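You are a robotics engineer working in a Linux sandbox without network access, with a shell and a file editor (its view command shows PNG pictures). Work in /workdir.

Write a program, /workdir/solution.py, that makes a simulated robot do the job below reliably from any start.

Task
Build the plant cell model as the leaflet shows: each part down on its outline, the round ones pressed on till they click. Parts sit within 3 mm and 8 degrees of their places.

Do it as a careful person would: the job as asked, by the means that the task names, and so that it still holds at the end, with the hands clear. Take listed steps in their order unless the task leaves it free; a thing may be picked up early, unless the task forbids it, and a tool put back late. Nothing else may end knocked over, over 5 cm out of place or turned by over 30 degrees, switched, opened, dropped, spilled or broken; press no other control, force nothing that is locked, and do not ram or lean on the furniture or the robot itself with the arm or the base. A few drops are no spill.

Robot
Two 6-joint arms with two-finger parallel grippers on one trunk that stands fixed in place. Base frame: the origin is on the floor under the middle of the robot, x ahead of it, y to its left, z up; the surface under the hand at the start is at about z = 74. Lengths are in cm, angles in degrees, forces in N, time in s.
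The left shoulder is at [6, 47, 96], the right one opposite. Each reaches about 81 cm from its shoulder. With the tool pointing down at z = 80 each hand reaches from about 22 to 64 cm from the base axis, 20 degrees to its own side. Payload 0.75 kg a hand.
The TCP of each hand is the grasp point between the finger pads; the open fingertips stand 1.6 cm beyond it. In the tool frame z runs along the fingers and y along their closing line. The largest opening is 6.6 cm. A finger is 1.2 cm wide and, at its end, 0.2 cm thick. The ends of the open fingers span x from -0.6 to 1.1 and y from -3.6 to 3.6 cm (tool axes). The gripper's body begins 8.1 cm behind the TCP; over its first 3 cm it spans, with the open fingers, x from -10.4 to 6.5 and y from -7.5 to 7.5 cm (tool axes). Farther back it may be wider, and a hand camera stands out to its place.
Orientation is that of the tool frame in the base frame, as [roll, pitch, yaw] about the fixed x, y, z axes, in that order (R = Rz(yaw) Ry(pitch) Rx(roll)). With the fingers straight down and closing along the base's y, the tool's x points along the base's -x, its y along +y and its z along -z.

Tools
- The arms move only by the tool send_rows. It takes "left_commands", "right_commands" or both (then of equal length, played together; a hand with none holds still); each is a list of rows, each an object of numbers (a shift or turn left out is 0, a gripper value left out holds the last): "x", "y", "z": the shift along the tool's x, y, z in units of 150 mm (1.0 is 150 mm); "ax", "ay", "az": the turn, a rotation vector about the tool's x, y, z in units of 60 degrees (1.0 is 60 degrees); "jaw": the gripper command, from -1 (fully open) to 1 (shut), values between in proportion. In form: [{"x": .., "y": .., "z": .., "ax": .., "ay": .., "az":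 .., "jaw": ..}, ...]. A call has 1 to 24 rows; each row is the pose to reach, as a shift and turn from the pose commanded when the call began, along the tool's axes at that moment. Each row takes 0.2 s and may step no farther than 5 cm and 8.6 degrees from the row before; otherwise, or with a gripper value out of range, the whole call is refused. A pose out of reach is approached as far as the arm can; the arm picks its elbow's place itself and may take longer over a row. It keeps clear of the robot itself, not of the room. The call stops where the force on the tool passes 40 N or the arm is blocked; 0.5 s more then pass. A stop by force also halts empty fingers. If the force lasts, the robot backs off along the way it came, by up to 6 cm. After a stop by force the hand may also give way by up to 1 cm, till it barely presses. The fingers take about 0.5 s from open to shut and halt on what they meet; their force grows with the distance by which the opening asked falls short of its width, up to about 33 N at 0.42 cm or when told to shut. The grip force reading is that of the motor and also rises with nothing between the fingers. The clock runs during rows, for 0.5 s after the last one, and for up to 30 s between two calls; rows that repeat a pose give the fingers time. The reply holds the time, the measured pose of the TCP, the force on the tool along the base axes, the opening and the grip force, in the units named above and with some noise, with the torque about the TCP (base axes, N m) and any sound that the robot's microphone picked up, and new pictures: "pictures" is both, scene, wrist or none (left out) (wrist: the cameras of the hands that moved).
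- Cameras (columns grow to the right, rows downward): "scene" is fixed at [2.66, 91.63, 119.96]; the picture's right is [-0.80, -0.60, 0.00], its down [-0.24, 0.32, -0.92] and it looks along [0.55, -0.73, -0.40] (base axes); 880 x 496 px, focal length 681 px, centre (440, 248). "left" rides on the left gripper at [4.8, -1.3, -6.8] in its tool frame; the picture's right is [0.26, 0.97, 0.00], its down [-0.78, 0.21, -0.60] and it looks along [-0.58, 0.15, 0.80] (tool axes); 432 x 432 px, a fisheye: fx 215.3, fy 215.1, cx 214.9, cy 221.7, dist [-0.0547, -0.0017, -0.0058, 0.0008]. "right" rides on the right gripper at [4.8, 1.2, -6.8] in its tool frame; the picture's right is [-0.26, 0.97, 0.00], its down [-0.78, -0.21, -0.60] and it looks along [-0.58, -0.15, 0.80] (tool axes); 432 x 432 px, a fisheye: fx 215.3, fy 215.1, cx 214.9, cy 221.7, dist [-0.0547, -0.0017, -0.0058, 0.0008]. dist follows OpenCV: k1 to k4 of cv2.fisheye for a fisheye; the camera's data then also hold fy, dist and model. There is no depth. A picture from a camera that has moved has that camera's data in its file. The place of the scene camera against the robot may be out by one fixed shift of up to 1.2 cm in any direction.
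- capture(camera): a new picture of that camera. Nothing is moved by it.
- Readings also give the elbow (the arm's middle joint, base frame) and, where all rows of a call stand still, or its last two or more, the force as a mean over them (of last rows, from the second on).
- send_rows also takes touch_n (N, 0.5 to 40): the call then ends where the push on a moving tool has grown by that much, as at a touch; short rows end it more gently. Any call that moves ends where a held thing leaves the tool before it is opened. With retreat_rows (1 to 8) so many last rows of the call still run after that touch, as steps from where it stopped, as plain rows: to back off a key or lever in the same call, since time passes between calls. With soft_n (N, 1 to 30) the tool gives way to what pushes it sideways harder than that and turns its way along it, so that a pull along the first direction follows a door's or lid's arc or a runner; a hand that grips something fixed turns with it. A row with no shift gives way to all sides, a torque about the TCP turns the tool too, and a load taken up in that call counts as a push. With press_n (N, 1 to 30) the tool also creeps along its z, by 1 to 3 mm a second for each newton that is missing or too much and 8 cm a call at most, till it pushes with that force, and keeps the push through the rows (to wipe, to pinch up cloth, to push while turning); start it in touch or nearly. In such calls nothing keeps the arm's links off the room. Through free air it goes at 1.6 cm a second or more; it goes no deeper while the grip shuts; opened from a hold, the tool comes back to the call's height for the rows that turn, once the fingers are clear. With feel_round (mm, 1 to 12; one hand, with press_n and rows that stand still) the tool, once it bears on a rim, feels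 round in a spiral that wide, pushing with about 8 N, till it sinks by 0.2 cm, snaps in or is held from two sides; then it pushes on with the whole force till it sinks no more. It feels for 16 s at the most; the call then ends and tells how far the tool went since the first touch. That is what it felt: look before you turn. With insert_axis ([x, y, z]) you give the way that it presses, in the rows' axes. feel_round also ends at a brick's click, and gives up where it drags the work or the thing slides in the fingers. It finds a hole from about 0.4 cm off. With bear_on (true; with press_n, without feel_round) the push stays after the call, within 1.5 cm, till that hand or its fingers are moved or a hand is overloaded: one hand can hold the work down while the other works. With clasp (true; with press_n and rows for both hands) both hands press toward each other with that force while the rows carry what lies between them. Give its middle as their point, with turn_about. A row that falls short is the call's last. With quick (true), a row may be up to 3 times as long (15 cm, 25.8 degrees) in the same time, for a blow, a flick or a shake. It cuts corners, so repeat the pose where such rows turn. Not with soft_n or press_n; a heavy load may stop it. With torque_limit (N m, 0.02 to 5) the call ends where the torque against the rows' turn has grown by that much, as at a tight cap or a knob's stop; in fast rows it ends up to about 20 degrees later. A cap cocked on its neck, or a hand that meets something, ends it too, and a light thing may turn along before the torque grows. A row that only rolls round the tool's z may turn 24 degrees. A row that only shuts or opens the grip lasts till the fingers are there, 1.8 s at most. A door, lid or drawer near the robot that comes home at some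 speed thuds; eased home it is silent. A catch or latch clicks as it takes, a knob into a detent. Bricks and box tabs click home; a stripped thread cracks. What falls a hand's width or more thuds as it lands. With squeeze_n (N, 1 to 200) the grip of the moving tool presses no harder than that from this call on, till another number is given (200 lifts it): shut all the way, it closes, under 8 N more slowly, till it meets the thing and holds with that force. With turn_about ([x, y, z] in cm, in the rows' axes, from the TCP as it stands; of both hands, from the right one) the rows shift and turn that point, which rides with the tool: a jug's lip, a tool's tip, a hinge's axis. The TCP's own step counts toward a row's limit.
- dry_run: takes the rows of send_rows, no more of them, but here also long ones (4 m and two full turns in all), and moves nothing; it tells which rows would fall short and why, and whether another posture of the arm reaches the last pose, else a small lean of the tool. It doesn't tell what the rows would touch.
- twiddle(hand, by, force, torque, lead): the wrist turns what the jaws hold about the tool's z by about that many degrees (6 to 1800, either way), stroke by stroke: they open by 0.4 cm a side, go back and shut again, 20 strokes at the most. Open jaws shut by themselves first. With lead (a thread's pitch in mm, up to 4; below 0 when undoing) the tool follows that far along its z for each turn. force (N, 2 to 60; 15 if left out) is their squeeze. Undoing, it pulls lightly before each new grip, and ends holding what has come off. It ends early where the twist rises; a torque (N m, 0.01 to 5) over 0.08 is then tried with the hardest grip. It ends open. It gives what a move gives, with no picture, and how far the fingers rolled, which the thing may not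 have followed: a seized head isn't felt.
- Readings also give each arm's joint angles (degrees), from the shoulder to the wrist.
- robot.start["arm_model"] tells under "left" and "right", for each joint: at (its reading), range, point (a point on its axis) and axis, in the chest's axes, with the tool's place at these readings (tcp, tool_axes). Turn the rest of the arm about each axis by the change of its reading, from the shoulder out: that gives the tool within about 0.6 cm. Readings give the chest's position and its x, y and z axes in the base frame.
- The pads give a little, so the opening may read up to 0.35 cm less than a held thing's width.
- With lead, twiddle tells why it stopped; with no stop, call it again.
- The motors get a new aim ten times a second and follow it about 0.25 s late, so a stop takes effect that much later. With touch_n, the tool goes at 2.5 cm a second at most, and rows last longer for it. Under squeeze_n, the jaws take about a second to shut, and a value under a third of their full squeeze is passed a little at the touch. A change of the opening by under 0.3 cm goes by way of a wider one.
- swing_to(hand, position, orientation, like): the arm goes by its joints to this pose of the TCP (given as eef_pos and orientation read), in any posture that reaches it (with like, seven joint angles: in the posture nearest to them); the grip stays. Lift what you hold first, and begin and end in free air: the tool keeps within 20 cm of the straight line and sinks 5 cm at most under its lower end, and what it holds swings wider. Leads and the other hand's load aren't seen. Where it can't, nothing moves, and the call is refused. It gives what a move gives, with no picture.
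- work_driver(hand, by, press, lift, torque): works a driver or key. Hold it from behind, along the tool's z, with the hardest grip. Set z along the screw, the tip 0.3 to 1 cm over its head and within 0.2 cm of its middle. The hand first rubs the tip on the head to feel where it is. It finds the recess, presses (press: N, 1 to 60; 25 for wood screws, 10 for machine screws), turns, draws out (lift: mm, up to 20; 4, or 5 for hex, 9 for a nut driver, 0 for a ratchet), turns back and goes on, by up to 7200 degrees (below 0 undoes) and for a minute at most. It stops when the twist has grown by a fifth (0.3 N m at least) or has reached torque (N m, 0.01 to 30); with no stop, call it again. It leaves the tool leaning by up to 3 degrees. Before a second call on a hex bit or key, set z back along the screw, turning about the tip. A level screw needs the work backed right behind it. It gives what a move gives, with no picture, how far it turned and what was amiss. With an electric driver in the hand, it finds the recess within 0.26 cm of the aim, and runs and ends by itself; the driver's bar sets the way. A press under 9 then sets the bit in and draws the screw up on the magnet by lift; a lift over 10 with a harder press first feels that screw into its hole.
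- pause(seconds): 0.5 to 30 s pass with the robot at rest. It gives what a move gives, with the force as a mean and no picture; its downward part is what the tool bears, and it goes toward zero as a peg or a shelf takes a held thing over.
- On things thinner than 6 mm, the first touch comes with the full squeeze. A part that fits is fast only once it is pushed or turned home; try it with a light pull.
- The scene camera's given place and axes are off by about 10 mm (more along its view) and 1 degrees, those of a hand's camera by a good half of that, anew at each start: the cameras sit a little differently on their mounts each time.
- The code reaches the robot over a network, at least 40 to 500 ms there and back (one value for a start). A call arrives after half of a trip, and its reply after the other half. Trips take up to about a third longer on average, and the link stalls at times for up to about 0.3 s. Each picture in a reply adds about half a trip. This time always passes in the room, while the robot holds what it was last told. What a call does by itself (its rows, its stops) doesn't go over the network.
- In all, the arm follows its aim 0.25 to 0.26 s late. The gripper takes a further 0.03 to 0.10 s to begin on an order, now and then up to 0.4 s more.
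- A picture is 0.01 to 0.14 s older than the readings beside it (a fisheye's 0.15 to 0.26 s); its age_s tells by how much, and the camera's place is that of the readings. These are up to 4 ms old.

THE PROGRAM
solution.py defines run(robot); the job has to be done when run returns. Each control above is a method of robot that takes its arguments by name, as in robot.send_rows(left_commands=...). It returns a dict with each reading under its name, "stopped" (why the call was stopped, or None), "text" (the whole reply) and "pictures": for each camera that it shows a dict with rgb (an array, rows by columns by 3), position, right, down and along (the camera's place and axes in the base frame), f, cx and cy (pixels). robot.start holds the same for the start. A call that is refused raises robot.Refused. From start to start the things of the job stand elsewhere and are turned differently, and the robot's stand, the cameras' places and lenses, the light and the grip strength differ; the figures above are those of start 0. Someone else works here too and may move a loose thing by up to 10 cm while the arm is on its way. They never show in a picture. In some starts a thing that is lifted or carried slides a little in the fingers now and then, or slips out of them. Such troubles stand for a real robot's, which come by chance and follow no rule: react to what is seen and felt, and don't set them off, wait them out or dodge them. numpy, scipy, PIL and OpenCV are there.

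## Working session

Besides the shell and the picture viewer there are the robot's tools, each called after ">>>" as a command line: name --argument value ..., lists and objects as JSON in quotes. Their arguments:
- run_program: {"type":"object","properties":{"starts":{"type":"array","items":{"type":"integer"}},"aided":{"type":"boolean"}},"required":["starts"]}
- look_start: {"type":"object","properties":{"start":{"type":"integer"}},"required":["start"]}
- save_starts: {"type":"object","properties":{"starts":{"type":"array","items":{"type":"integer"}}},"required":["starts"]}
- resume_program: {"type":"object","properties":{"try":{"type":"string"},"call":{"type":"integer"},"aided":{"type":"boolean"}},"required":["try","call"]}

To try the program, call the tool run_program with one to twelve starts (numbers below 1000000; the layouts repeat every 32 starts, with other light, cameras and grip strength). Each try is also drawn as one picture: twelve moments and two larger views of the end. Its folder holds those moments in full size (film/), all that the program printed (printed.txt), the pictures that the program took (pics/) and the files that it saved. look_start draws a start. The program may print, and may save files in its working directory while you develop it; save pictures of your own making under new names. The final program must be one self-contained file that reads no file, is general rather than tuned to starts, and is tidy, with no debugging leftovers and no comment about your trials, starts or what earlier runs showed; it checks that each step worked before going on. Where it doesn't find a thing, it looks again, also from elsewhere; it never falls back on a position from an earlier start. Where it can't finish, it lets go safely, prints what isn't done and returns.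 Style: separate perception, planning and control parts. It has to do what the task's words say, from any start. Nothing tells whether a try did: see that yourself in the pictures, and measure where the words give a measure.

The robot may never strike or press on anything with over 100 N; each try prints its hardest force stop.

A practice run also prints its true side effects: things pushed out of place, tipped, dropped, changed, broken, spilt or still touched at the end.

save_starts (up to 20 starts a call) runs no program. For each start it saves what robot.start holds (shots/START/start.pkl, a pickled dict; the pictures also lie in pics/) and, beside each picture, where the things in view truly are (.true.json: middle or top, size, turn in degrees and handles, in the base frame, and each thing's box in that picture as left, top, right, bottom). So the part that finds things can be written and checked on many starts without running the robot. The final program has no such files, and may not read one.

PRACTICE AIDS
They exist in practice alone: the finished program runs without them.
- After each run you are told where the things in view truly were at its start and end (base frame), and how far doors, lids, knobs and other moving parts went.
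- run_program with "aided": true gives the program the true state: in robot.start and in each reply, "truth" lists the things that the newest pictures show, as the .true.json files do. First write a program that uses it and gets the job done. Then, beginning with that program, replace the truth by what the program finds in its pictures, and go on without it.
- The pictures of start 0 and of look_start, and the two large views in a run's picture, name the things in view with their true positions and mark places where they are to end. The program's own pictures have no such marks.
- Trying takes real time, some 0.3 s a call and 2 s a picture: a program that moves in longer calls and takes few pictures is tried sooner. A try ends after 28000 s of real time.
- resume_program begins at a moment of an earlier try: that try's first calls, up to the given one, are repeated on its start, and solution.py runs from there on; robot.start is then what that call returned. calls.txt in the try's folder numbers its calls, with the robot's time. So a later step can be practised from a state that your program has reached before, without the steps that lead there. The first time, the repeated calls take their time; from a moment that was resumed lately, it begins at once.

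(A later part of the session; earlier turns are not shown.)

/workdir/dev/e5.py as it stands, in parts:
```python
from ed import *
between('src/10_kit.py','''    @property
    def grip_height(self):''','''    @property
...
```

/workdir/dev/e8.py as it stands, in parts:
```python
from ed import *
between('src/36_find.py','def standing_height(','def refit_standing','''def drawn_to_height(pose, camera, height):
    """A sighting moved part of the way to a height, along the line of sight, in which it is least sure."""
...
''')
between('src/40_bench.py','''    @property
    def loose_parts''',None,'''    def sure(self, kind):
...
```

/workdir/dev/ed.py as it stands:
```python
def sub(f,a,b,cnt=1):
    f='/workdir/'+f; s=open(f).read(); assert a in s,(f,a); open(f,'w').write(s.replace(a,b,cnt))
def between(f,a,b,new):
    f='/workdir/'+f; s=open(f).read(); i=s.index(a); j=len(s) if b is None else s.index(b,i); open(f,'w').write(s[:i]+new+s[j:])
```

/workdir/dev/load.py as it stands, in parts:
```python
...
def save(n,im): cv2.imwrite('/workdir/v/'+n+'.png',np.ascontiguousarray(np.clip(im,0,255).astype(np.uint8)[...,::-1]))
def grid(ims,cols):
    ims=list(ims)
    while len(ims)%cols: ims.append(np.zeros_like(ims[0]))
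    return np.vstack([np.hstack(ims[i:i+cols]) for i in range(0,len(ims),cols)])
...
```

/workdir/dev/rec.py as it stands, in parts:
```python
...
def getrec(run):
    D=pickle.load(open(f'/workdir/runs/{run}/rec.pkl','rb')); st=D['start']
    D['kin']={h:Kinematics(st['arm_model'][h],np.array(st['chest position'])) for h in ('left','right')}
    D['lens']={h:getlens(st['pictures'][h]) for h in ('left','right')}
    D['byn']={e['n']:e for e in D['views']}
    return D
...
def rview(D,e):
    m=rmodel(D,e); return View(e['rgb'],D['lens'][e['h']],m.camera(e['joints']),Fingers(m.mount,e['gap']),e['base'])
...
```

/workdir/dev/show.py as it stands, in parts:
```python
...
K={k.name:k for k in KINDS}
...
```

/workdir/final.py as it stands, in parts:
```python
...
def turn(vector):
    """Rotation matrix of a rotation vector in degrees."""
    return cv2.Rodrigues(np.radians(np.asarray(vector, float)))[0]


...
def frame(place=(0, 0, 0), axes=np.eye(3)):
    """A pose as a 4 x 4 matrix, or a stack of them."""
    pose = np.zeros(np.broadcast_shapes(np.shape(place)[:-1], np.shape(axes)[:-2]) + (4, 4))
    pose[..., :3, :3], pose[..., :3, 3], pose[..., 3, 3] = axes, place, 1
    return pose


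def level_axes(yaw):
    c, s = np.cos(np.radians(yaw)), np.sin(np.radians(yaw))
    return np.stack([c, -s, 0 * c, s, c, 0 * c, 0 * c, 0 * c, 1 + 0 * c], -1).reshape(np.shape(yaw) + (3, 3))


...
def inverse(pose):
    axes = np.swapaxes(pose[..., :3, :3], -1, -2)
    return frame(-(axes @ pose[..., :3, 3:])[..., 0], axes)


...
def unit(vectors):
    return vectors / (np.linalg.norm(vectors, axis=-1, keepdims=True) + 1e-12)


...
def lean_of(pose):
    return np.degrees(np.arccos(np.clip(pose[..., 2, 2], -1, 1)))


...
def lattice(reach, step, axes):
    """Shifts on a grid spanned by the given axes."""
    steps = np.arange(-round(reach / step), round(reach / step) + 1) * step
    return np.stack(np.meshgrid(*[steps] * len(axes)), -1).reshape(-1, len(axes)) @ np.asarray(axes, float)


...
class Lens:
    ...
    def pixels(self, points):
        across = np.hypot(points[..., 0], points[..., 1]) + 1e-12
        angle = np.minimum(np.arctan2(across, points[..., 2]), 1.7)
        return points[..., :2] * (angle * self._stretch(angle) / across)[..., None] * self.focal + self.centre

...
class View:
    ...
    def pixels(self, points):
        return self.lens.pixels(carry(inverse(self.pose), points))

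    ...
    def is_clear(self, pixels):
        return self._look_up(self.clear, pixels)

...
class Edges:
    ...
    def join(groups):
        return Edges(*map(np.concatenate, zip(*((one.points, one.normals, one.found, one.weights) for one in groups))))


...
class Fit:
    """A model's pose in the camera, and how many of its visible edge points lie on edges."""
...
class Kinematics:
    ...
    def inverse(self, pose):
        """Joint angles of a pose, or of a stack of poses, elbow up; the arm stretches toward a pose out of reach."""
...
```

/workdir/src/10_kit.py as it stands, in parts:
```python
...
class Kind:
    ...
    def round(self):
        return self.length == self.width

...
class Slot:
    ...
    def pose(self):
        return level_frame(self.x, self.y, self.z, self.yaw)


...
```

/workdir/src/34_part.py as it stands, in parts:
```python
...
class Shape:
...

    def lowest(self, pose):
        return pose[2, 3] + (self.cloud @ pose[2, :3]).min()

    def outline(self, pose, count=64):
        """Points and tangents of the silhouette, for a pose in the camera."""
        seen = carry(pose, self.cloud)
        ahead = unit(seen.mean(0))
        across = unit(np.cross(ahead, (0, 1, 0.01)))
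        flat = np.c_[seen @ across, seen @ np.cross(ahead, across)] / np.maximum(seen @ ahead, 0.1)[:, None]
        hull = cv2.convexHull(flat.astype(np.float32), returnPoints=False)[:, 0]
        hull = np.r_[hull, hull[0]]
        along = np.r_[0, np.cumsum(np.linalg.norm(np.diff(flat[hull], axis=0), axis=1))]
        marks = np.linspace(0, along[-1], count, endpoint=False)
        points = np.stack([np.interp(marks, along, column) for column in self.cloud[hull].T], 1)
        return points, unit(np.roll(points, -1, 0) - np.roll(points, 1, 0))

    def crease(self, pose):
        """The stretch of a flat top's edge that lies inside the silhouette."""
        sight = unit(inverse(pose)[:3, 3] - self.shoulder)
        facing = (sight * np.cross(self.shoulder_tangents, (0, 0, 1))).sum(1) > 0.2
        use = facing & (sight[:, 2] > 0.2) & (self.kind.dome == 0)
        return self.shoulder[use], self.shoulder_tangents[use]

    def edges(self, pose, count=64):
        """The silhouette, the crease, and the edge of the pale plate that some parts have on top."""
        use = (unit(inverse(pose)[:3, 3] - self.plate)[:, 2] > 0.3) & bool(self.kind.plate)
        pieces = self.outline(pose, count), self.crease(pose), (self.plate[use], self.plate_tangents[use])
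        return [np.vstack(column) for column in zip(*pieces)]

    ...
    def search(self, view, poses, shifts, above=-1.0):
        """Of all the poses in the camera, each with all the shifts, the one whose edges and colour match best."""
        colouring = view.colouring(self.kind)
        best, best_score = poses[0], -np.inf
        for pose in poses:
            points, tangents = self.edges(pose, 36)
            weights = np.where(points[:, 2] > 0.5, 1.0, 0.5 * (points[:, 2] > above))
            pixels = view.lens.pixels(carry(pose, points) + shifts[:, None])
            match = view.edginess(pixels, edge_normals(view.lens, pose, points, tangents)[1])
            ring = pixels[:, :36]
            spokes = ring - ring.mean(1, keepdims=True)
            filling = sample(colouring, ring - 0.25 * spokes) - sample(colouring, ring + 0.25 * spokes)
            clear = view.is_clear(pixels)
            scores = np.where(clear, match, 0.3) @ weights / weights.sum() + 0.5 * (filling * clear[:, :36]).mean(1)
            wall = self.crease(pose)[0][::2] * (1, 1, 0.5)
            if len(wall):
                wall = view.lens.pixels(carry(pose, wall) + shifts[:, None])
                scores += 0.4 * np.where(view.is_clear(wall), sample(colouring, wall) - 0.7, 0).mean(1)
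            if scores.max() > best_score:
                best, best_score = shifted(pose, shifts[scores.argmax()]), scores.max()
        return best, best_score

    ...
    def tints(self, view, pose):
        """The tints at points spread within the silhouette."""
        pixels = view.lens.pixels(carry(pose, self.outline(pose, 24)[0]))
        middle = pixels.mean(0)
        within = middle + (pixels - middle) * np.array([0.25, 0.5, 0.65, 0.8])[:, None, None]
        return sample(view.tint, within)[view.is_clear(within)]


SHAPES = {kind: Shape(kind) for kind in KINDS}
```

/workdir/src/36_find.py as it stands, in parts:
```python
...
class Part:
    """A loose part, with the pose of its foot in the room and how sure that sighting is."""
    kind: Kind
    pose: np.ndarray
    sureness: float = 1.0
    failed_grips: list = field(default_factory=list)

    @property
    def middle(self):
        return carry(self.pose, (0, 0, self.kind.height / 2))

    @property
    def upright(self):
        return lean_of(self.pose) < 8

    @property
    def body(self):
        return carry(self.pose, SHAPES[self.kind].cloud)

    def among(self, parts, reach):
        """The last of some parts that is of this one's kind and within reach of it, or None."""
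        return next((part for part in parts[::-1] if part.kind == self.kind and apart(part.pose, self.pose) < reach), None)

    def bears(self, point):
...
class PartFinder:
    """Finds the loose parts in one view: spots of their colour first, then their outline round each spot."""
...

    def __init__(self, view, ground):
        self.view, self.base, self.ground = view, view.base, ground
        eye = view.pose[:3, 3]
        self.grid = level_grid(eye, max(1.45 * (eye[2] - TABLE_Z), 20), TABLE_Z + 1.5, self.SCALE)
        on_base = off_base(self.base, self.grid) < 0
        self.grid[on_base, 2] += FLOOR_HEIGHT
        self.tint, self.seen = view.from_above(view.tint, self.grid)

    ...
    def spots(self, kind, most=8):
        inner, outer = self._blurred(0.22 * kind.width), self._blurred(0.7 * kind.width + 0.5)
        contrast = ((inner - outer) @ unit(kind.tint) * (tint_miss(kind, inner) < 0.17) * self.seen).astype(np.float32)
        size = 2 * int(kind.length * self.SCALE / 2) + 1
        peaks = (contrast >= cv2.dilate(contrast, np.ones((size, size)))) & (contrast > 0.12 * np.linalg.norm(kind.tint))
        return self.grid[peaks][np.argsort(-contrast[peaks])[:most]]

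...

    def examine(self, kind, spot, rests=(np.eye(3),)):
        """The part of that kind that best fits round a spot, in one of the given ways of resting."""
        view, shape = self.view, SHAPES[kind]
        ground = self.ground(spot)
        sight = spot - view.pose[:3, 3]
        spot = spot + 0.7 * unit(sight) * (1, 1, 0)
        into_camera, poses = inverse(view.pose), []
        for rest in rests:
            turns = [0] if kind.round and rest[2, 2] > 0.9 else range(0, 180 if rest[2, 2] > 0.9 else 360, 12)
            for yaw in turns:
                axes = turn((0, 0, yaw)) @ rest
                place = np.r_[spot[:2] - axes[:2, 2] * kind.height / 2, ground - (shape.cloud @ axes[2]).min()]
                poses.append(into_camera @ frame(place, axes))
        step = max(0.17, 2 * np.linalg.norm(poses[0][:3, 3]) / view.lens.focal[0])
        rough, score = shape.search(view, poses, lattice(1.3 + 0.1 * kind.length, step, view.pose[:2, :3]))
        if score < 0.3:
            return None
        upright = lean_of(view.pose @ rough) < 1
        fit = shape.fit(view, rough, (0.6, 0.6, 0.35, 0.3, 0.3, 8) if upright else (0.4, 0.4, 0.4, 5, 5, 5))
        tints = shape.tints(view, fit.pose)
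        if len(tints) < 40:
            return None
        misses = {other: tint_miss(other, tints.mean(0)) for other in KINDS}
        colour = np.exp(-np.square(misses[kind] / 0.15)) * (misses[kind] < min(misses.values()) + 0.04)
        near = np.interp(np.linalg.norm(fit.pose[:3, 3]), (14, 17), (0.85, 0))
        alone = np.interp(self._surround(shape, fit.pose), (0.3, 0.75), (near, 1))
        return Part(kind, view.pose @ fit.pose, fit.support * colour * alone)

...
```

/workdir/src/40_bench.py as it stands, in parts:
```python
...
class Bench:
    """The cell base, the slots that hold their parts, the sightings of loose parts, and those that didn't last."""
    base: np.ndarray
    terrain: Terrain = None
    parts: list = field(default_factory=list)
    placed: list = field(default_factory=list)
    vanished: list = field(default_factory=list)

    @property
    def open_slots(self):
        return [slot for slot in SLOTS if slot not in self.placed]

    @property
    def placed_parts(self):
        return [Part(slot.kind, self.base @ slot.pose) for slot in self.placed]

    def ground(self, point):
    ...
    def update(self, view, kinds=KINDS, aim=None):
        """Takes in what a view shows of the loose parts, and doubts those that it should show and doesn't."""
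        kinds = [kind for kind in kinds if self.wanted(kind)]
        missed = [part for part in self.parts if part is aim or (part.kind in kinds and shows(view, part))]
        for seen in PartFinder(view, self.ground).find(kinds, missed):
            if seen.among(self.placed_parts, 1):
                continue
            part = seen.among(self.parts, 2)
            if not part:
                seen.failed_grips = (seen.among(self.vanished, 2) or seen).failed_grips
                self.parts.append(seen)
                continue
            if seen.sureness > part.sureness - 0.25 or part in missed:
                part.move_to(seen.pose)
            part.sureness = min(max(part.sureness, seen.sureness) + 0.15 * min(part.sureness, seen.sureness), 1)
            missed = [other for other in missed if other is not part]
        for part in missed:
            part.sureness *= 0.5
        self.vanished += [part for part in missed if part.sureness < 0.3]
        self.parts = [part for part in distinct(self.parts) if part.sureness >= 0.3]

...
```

```bash
cd /workdir/dev && cat > v2.py <<'E'
from rec import *
import glob
items=[]
for r in sorted(glob.glob('/workdir/runs/016_*')):
    D=getrec(r.split('/')[-1]); grp=[]
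    for e in D['views']:
        for n in e['notes']:
            if n[0]=='landed': items.append((r[-2:],e,n[1],n[2],dict(kin=D['kin'],lens=D['lens'])))
pickle.dump(items,open('landed.pkl','wb'))
print(len(items),items[0][3])
ims=[]
for r,e,k,t,D in items:
    if t['tilt']>30 and not K[k].dome:
        v=rview(D,e); c=v.pixels(np.array(t['centre'],float)); s=int(K[k].length*9+14)
        im=cv2.resize((np.clip(cv2.getRectSubPix(v.rgb,(2*s,2*s),tuple(map(float,c)))/255,0,1)**.8*255).astype(np.uint8),(150,150),interpolation=cv2.INTER_CUBIC)
        cv2.putText(im,f"{r}:{e['n']} {t['tilt']}",(1,11),0,.4,(255,255,255),1); ims.append(im)
save('r',grid(ims,9))
E
python3 v2.py
```

```text
213 {'name': 'white starch grain', 'centre': [39.4, -22.6, 75.0], 'size': [2.2, 2.2, 2.0], 'yaw': -68.0, 'tilt': 0, 'foot_top_z': [74.0, 76.0]}
```

View /workdir/v/r.png

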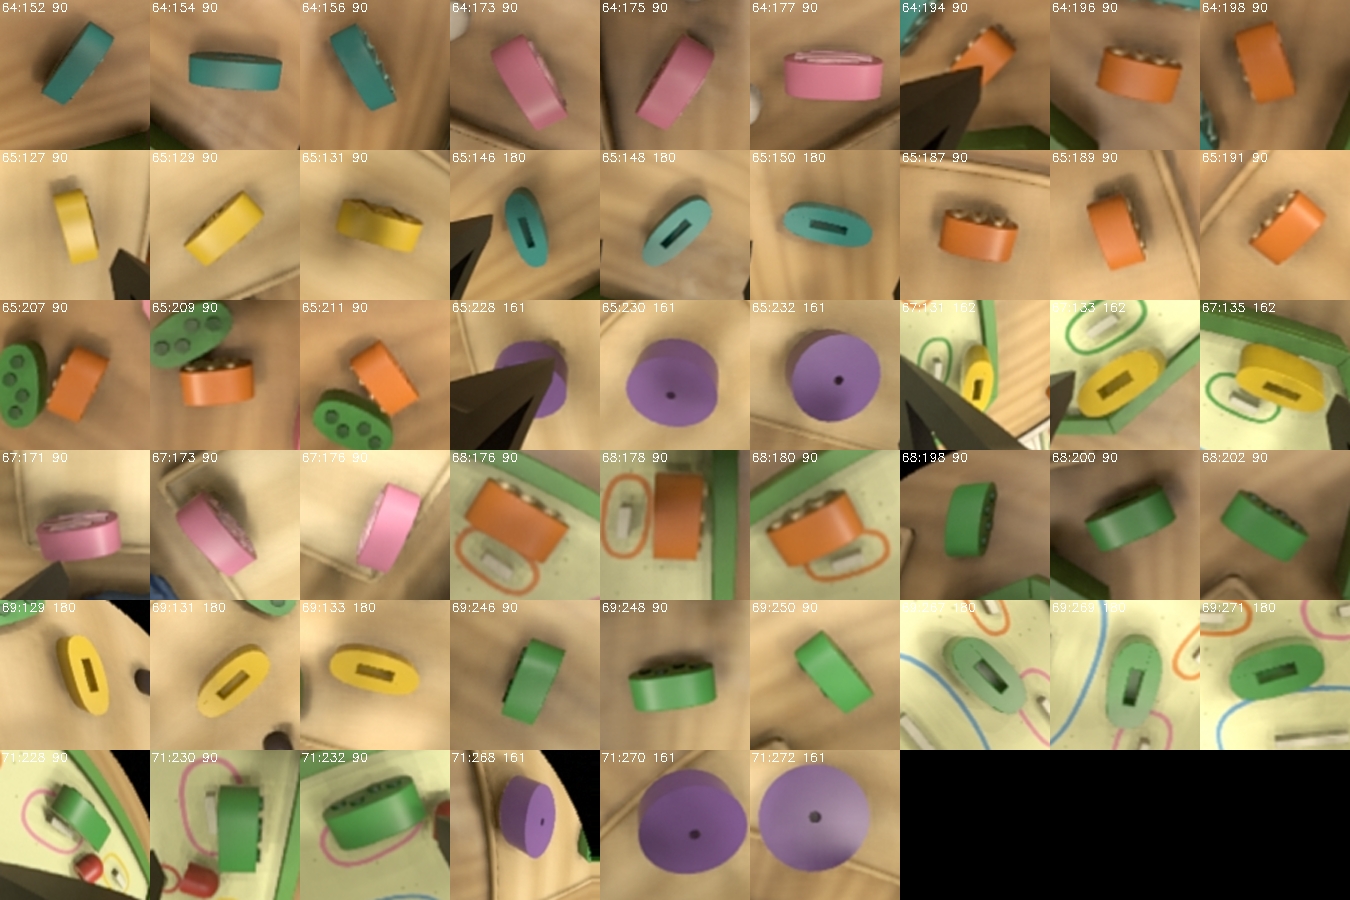

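```bash
cd /workdir/dev && cat > e9.py <<'E'
from ed import *
between('src/34_part.py','''    def lowest(self''','''    def outline''','''    def resting(self, axes, middle):
        """The pose in which the part, turned to those axes, rests with its middle above a point on the ground."""
        place = middle - (*axes[:2, 2] * self.kind.height / 2, (self.cloud @ axes[2]).min())
        return frame(place, axes)

    def lowest(self, pose):
        return pose[2, 3] + (self.cloud @ pose[2, :3]).min()

''')
between('src/34_part.py','''    def crease(self''','''    def edges(self''','''    def crease(self, pose):
        """The stretch of a flat top's edge, or of the foot's, that lies inside the silhouette."""
        eye = inverse(pose)[:3, 3]
        ring = self.shoulder * (1, 1, eye[2] > 0)
        sight = unit(eye - ring)
        facing = (sight * np.cross(self.shoulder_tangents, (0, 0, 1))).sum(1) > 0.2
        use = facing & ((sight[:, 2] < -0.2) | (sight[:, 2] > 0.2) & (self.kind.dome == 0))
        return ring[use], self.shoulder_tangents[use]

''')
sub('src/34_part.py','''wall = self.crease(pose)[0][::2] * (1, 1, 0.5)''','''wall = self.crease(pose)[0][::2] * (1, 1, 0) + (0, 0, self.shoulder[0, 2] / 2)''')
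sub('src/10_kit.py','''    @property
    def power''','''    @property
    def tippings(self):
        """The turns from upright in which it may come to lie: on its side, or leaning on something."""
        if self.round:
            return [(lean, 0, 0) for lean in ((20, 90, 150) if self.dome else (19, 90, 161))]
        return [(90, 0, 0), (22, 0, 0), (0, 20, 0)]

    @property
    def power''')
between('src/36_find.py','''    def examine(self''','''        tints = shape.tints(view, fit.pose)
        if len(tints) < 40''','''    def _fit(self, kind, spot, tipping=(0, 0, 0)):
        """The best fit round a spot of a part that stands upright, or is tipped by a turn."""
        view, shape, tipped = self.view, SHAPES[kind], any(tipping)
        ground = np.r_[(spot + 0.7 * unit(spot - view.pose[:3, 3]))[:2], self.ground(spot)]
        yaws = range(0, 360 if tipped else 1 if kind.round else 180, 12)
        poses = inverse(view.pose) @ [shape.resting(level_axes(yaw) @ turn(tipping), ground) for yaw in yaws]
        step = max(0.17, 2 * np.linalg.norm(poses[0][:3, 3]) / view.lens.focal[0])
        rough, score = shape.search(view, poses, lattice(1.3 + 0.1 * kind.length, step, view.pose[:2, :3]))
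        if score < 0.3:
            return Fit(rough, 0, 1)
        return shape.fit(view, rough, (0.4, 0.4, 0.4, 5, 5, 5) if tipped else (0.6, 0.6, 0.35, 0.3, 0.3, 8))

    def examine(self, kind, spot):
        """The part of that kind that fits round a spot, or None; it counts as tipped only if that fits far better."""
        view, shape = self.view, SHAPES[kind]
        fit = self._fit(kind, spot)
        if kind in self.upset and fit.support < 0.85:
            tipped = max((self._fit(kind, spot, tipping) for tipping in kind.tippings), key=lambda fit: fit.support)
            fit = tipped if tipped.support > max(fit.support + 0.15, 0.65) else fit
''')
sub('src/36_find.py','if len(tints) < 40:','if len(tints) < 40 or not fit.hits:')
sub('src/36_find.py','''    def __init__(self, view, ground):
        self.view, self.base, self.ground = view, view.base, ground''','''    def __init__(self, view, ground, upset):
        """Parts of the kinds that have been upset needn't stand upright."""
        self.view, self.base, self.ground, self.upset = view, view.base, ground, upset''')
sub('src/40_bench.py','PartFinder(view, self.ground)','PartFinder(view, self.ground, self.upset)')
sub('src/40_bench.py','''    vanished: list = field(default_factory=list)
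''','''    vanished: list = field(default_factory=list)
    upset: set = field(default_factory=set)
''')
E
python3 e9.py && cat > t10.py <<'E'
from rec import *
import multiprocessing as mp
items=pickle.load(open('landed.pkl','rb'))
def job(i):
    r,e,kn,t,D=items[i]; k=K[kn]; v=rview(D,e); c=np.array(t['centre'],float)
    if v.is_clear(v.pixels(c+lattice(.3*k.width,.3*k.width,np.eye(3)))).mean()<.8: return None
    g=min((74,74.6,76),key=lambda z:abs(z-t['foot_top_z'][0])); F=PartFinder(v,lambda q:g,{k}); t0=time.time()
    sp=[s for s in F.spots(k) if np.linalg.norm((s-c)[:2])<3]
    if not sp: return i,r,e['n'],kn,t['tilt'],None,None,None,None
    fits=[F._fit(k,sp[0],x) for x in [(0,0,0)]+k.tippings]
    p=F.examine(k,sp[0])
    return i,r,e['n'],kn,t['tilt'],[(round(f.support,2),round(lean_of(v.pose@f.pose))) for f in fits],p and (round(p.sureness,2),round(lean_of(p.pose)),np.round(p.middle-c,1)),p and p.pose,time.time()-t0
with mp.Pool(2) as p: A=[a for a in p.map(job,range(len(items))) if a]
pickle.dump(A,open('t10.pkl','wb')); ok=0
for a in A:
    fold=(lambda x:x) if K[a[3]].round else (lambda x:min(x,180-x))
    if a[6] and abs(fold(a[6][1])-fold(a[4]))<8 and a[6][0]>.55 and abs(a[6][2]).max()<.9: ok+=1; continue
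    print(f'{a[1]}:{a[2]}',a[3][:8],'T',a[4],a[5] and ' '.join(f'{s}/{l}' for s,l in a[5]),'->',a[6] and f'{a[6][0]} {a[6][1]} {a[6][2]}')
print(ok,len(A),np.mean([a[8] for a in A if a[8]]))
E
time python3 t10.py
```

```text
64:89 vesicle T 90 0.66/0 1.0/20 1.0/90 0.52/147 -> 1.0 20 [0.  0.6 0.5]
64:117 vesicle T 90 0.72/0 0.77/21 0.83/90 0.65/142 -> 0.7 0 [-0.6  0.  -0.6]
64:134 yellow r T 0 0.75/0 0.61/92 0.91/18 0.69/19 -> 0.9 18 [-0.9  0.1  0.3]
64:175 golgi bo T 90 0.5/0 0.64/92 0.57/18 0.45/19 -> 0.5 0 [ 0.3  0.4 -0.5]
64:196 mitochon T 90 0.6/0 0.72/93 0.64/20 0.45/21 -> 0.47 0 [-0.2  0.5 -0.3]
65:84 vesicle T 90 1.0/0 0.97/18 1.0/89 0.84/163 -> 0.98 0 [0.5 0.2 0.2]
65:127 yellow r T 90 0.7/0 0.81/88 0.37/17 0.48/23 -> 0.7 0 [ 0.2  0.2 -0.5]
65:168 golgi bo T 0 0.69/0 0.55/91 1.0/18 0.72/13 -> 0.98 18 [ 0.6  0.4 -0.4]
65:189 mitochon T 90 0.46/0 0.7/89 0.32/23 0.42/20 -> 0.49 89 [ 0.4  0.2 -0. ]
65:232 nucleus T 161 0.42/0 0.48/23 0.28/90 0.62/157 -> 0.38 0 [ 0.7 -0.7 -1.3]
65:270 vacuole T 0 0.54/0 0.37/89 0.67/18 0.49/16 -> 0.54 0 [ 0.1  0.4 -0.4]
67:176 golgi bo T 90 0.38/0 0.89/89 0.47/15 0.45/19 -> 0.54 89 [0.6 0.2 0.3]
67:300 vacuole T 0 None -> None
67:304 vacuole T 0 None -> None
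68:58 starch g T 12 0.75/0 0.72/18 0.55/93 0.61/146 -> 0.75 0 [-0.3 -0.3  0.1]
68:60 starch g T 12 0.86/0 0.78/22 0.56/91 0.8/154 -> 0.86 0 [-0.2 -0.  -0.5]
68:62 starch g T 12 0.86/0 0.89/18 0.62/89 0.81/150 -> 0.86 0 [-0.3 -0.3 -0.3]
68:98 vesicle T 90 0.81/0 1.0/18 0.98/90 0.88/158 -> 0.85 18 [ 0.3 -0.3  0.2]
68:137 teal ret T 0 0.85/0 0.61/92 0.87/17 0.82/20 -> 0.84 0 [ 0.8 -0.2 -1. ]
68:141 teal ret T 0 0.84/0 0.56/96 1.0/21 0.81/18 -> 0.98 21 [ 0.  -0.7  0.2]
68:157 golgi bo T 18 0.55/0 0.59/93 0.55/24 0.7/24 -> 0.4 0 [-0.2 -0.7 -0.4]
68:178 mitochon T 90 0.57/0 0.84/91 0.53/15 0.61/20 -> 0.54 91 [-0.1 -0.3  0. ]
68:279 vacuole T 0 None -> None
68:283 vacuole T 0 None -> None
69:61 starch g T 90 0.66/0 1.0/25 0.97/92 0.74/150 -> 1.0 25 [ 1.2 -0.9 -0.7]
69:63 starch g T 90 0.59/0 0.53/20 0.51/91 0.52/155 -> 0.59 0 [ 0.5  1.  -0.5]
69:113 vesicle T 151 0.73/0 0.98/26 0.79/85 0.96/151 -> 0.43 26 [-0.1  0.4  0.3]
69:267 chloropl T 180 None -> None
71:148 teal ret T 0 1.0/0 0.48/95 0.91/23 0.8/10 -> 0.99 0 [-0.9  0.2  0. ]
71:150 teal ret T 0 1.0/0 0.47/95 0.84/27 0.78/12 -> 1.0 0 [-0.9  0.2  0.1]
71:171 golgi bo T 0 0.91/0 0.52/88 1.0/18 0.68/21 -> 0.87 0 [-0.9 -0.2 -0.4]
170 201 2.2116825580596924
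real	4m3.919s
user	6m32.165s
sys	0m7.027s
```

```bash
cd /workdir && cat mk.sh && wc -l src/*.py && ls runs | tail -20
```

```text
#!/bin/bash
cd /workdir; for f in src/*.py; do python3 -c "import sys;print(open('$f').read().strip()+'\n\n')"; done | python3 -c "import sys;print(sys.stdin.read().strip())" > final.py
if [ "$1" = final ]; then cp final.py solution.py; else cat final.py dev/trace.py $1 > solution.py; fi
python3 -c "exec(open('solution.py').read())" && wc -l solution.py
    12 src/00_head.py
   103 src/10_kit.py
   137 src/20_geom.py
   219 src/30_view.py
   135 src/32_base.py
   119 src/34_part.py
   214 src/36_find.py
    76 src/38_terrain.py
    76 src/40_bench.py
   141 src/50_kin.py
   334 src/60_plan.py
   214 src/70_arm.py
   169 src/80_skills.py
   285 src/85_handling.py
    94 src/90_main.py
  2328 total
014_start12
014_start13
014_start14
014_start15
014_start8
014_start9
015_start34
015_start35
015_start38
015_start40
015_start42
015_start43
015_start44
015_start47
016_start64
016_start65
016_start67
016_start68
016_start69
016_start71
```

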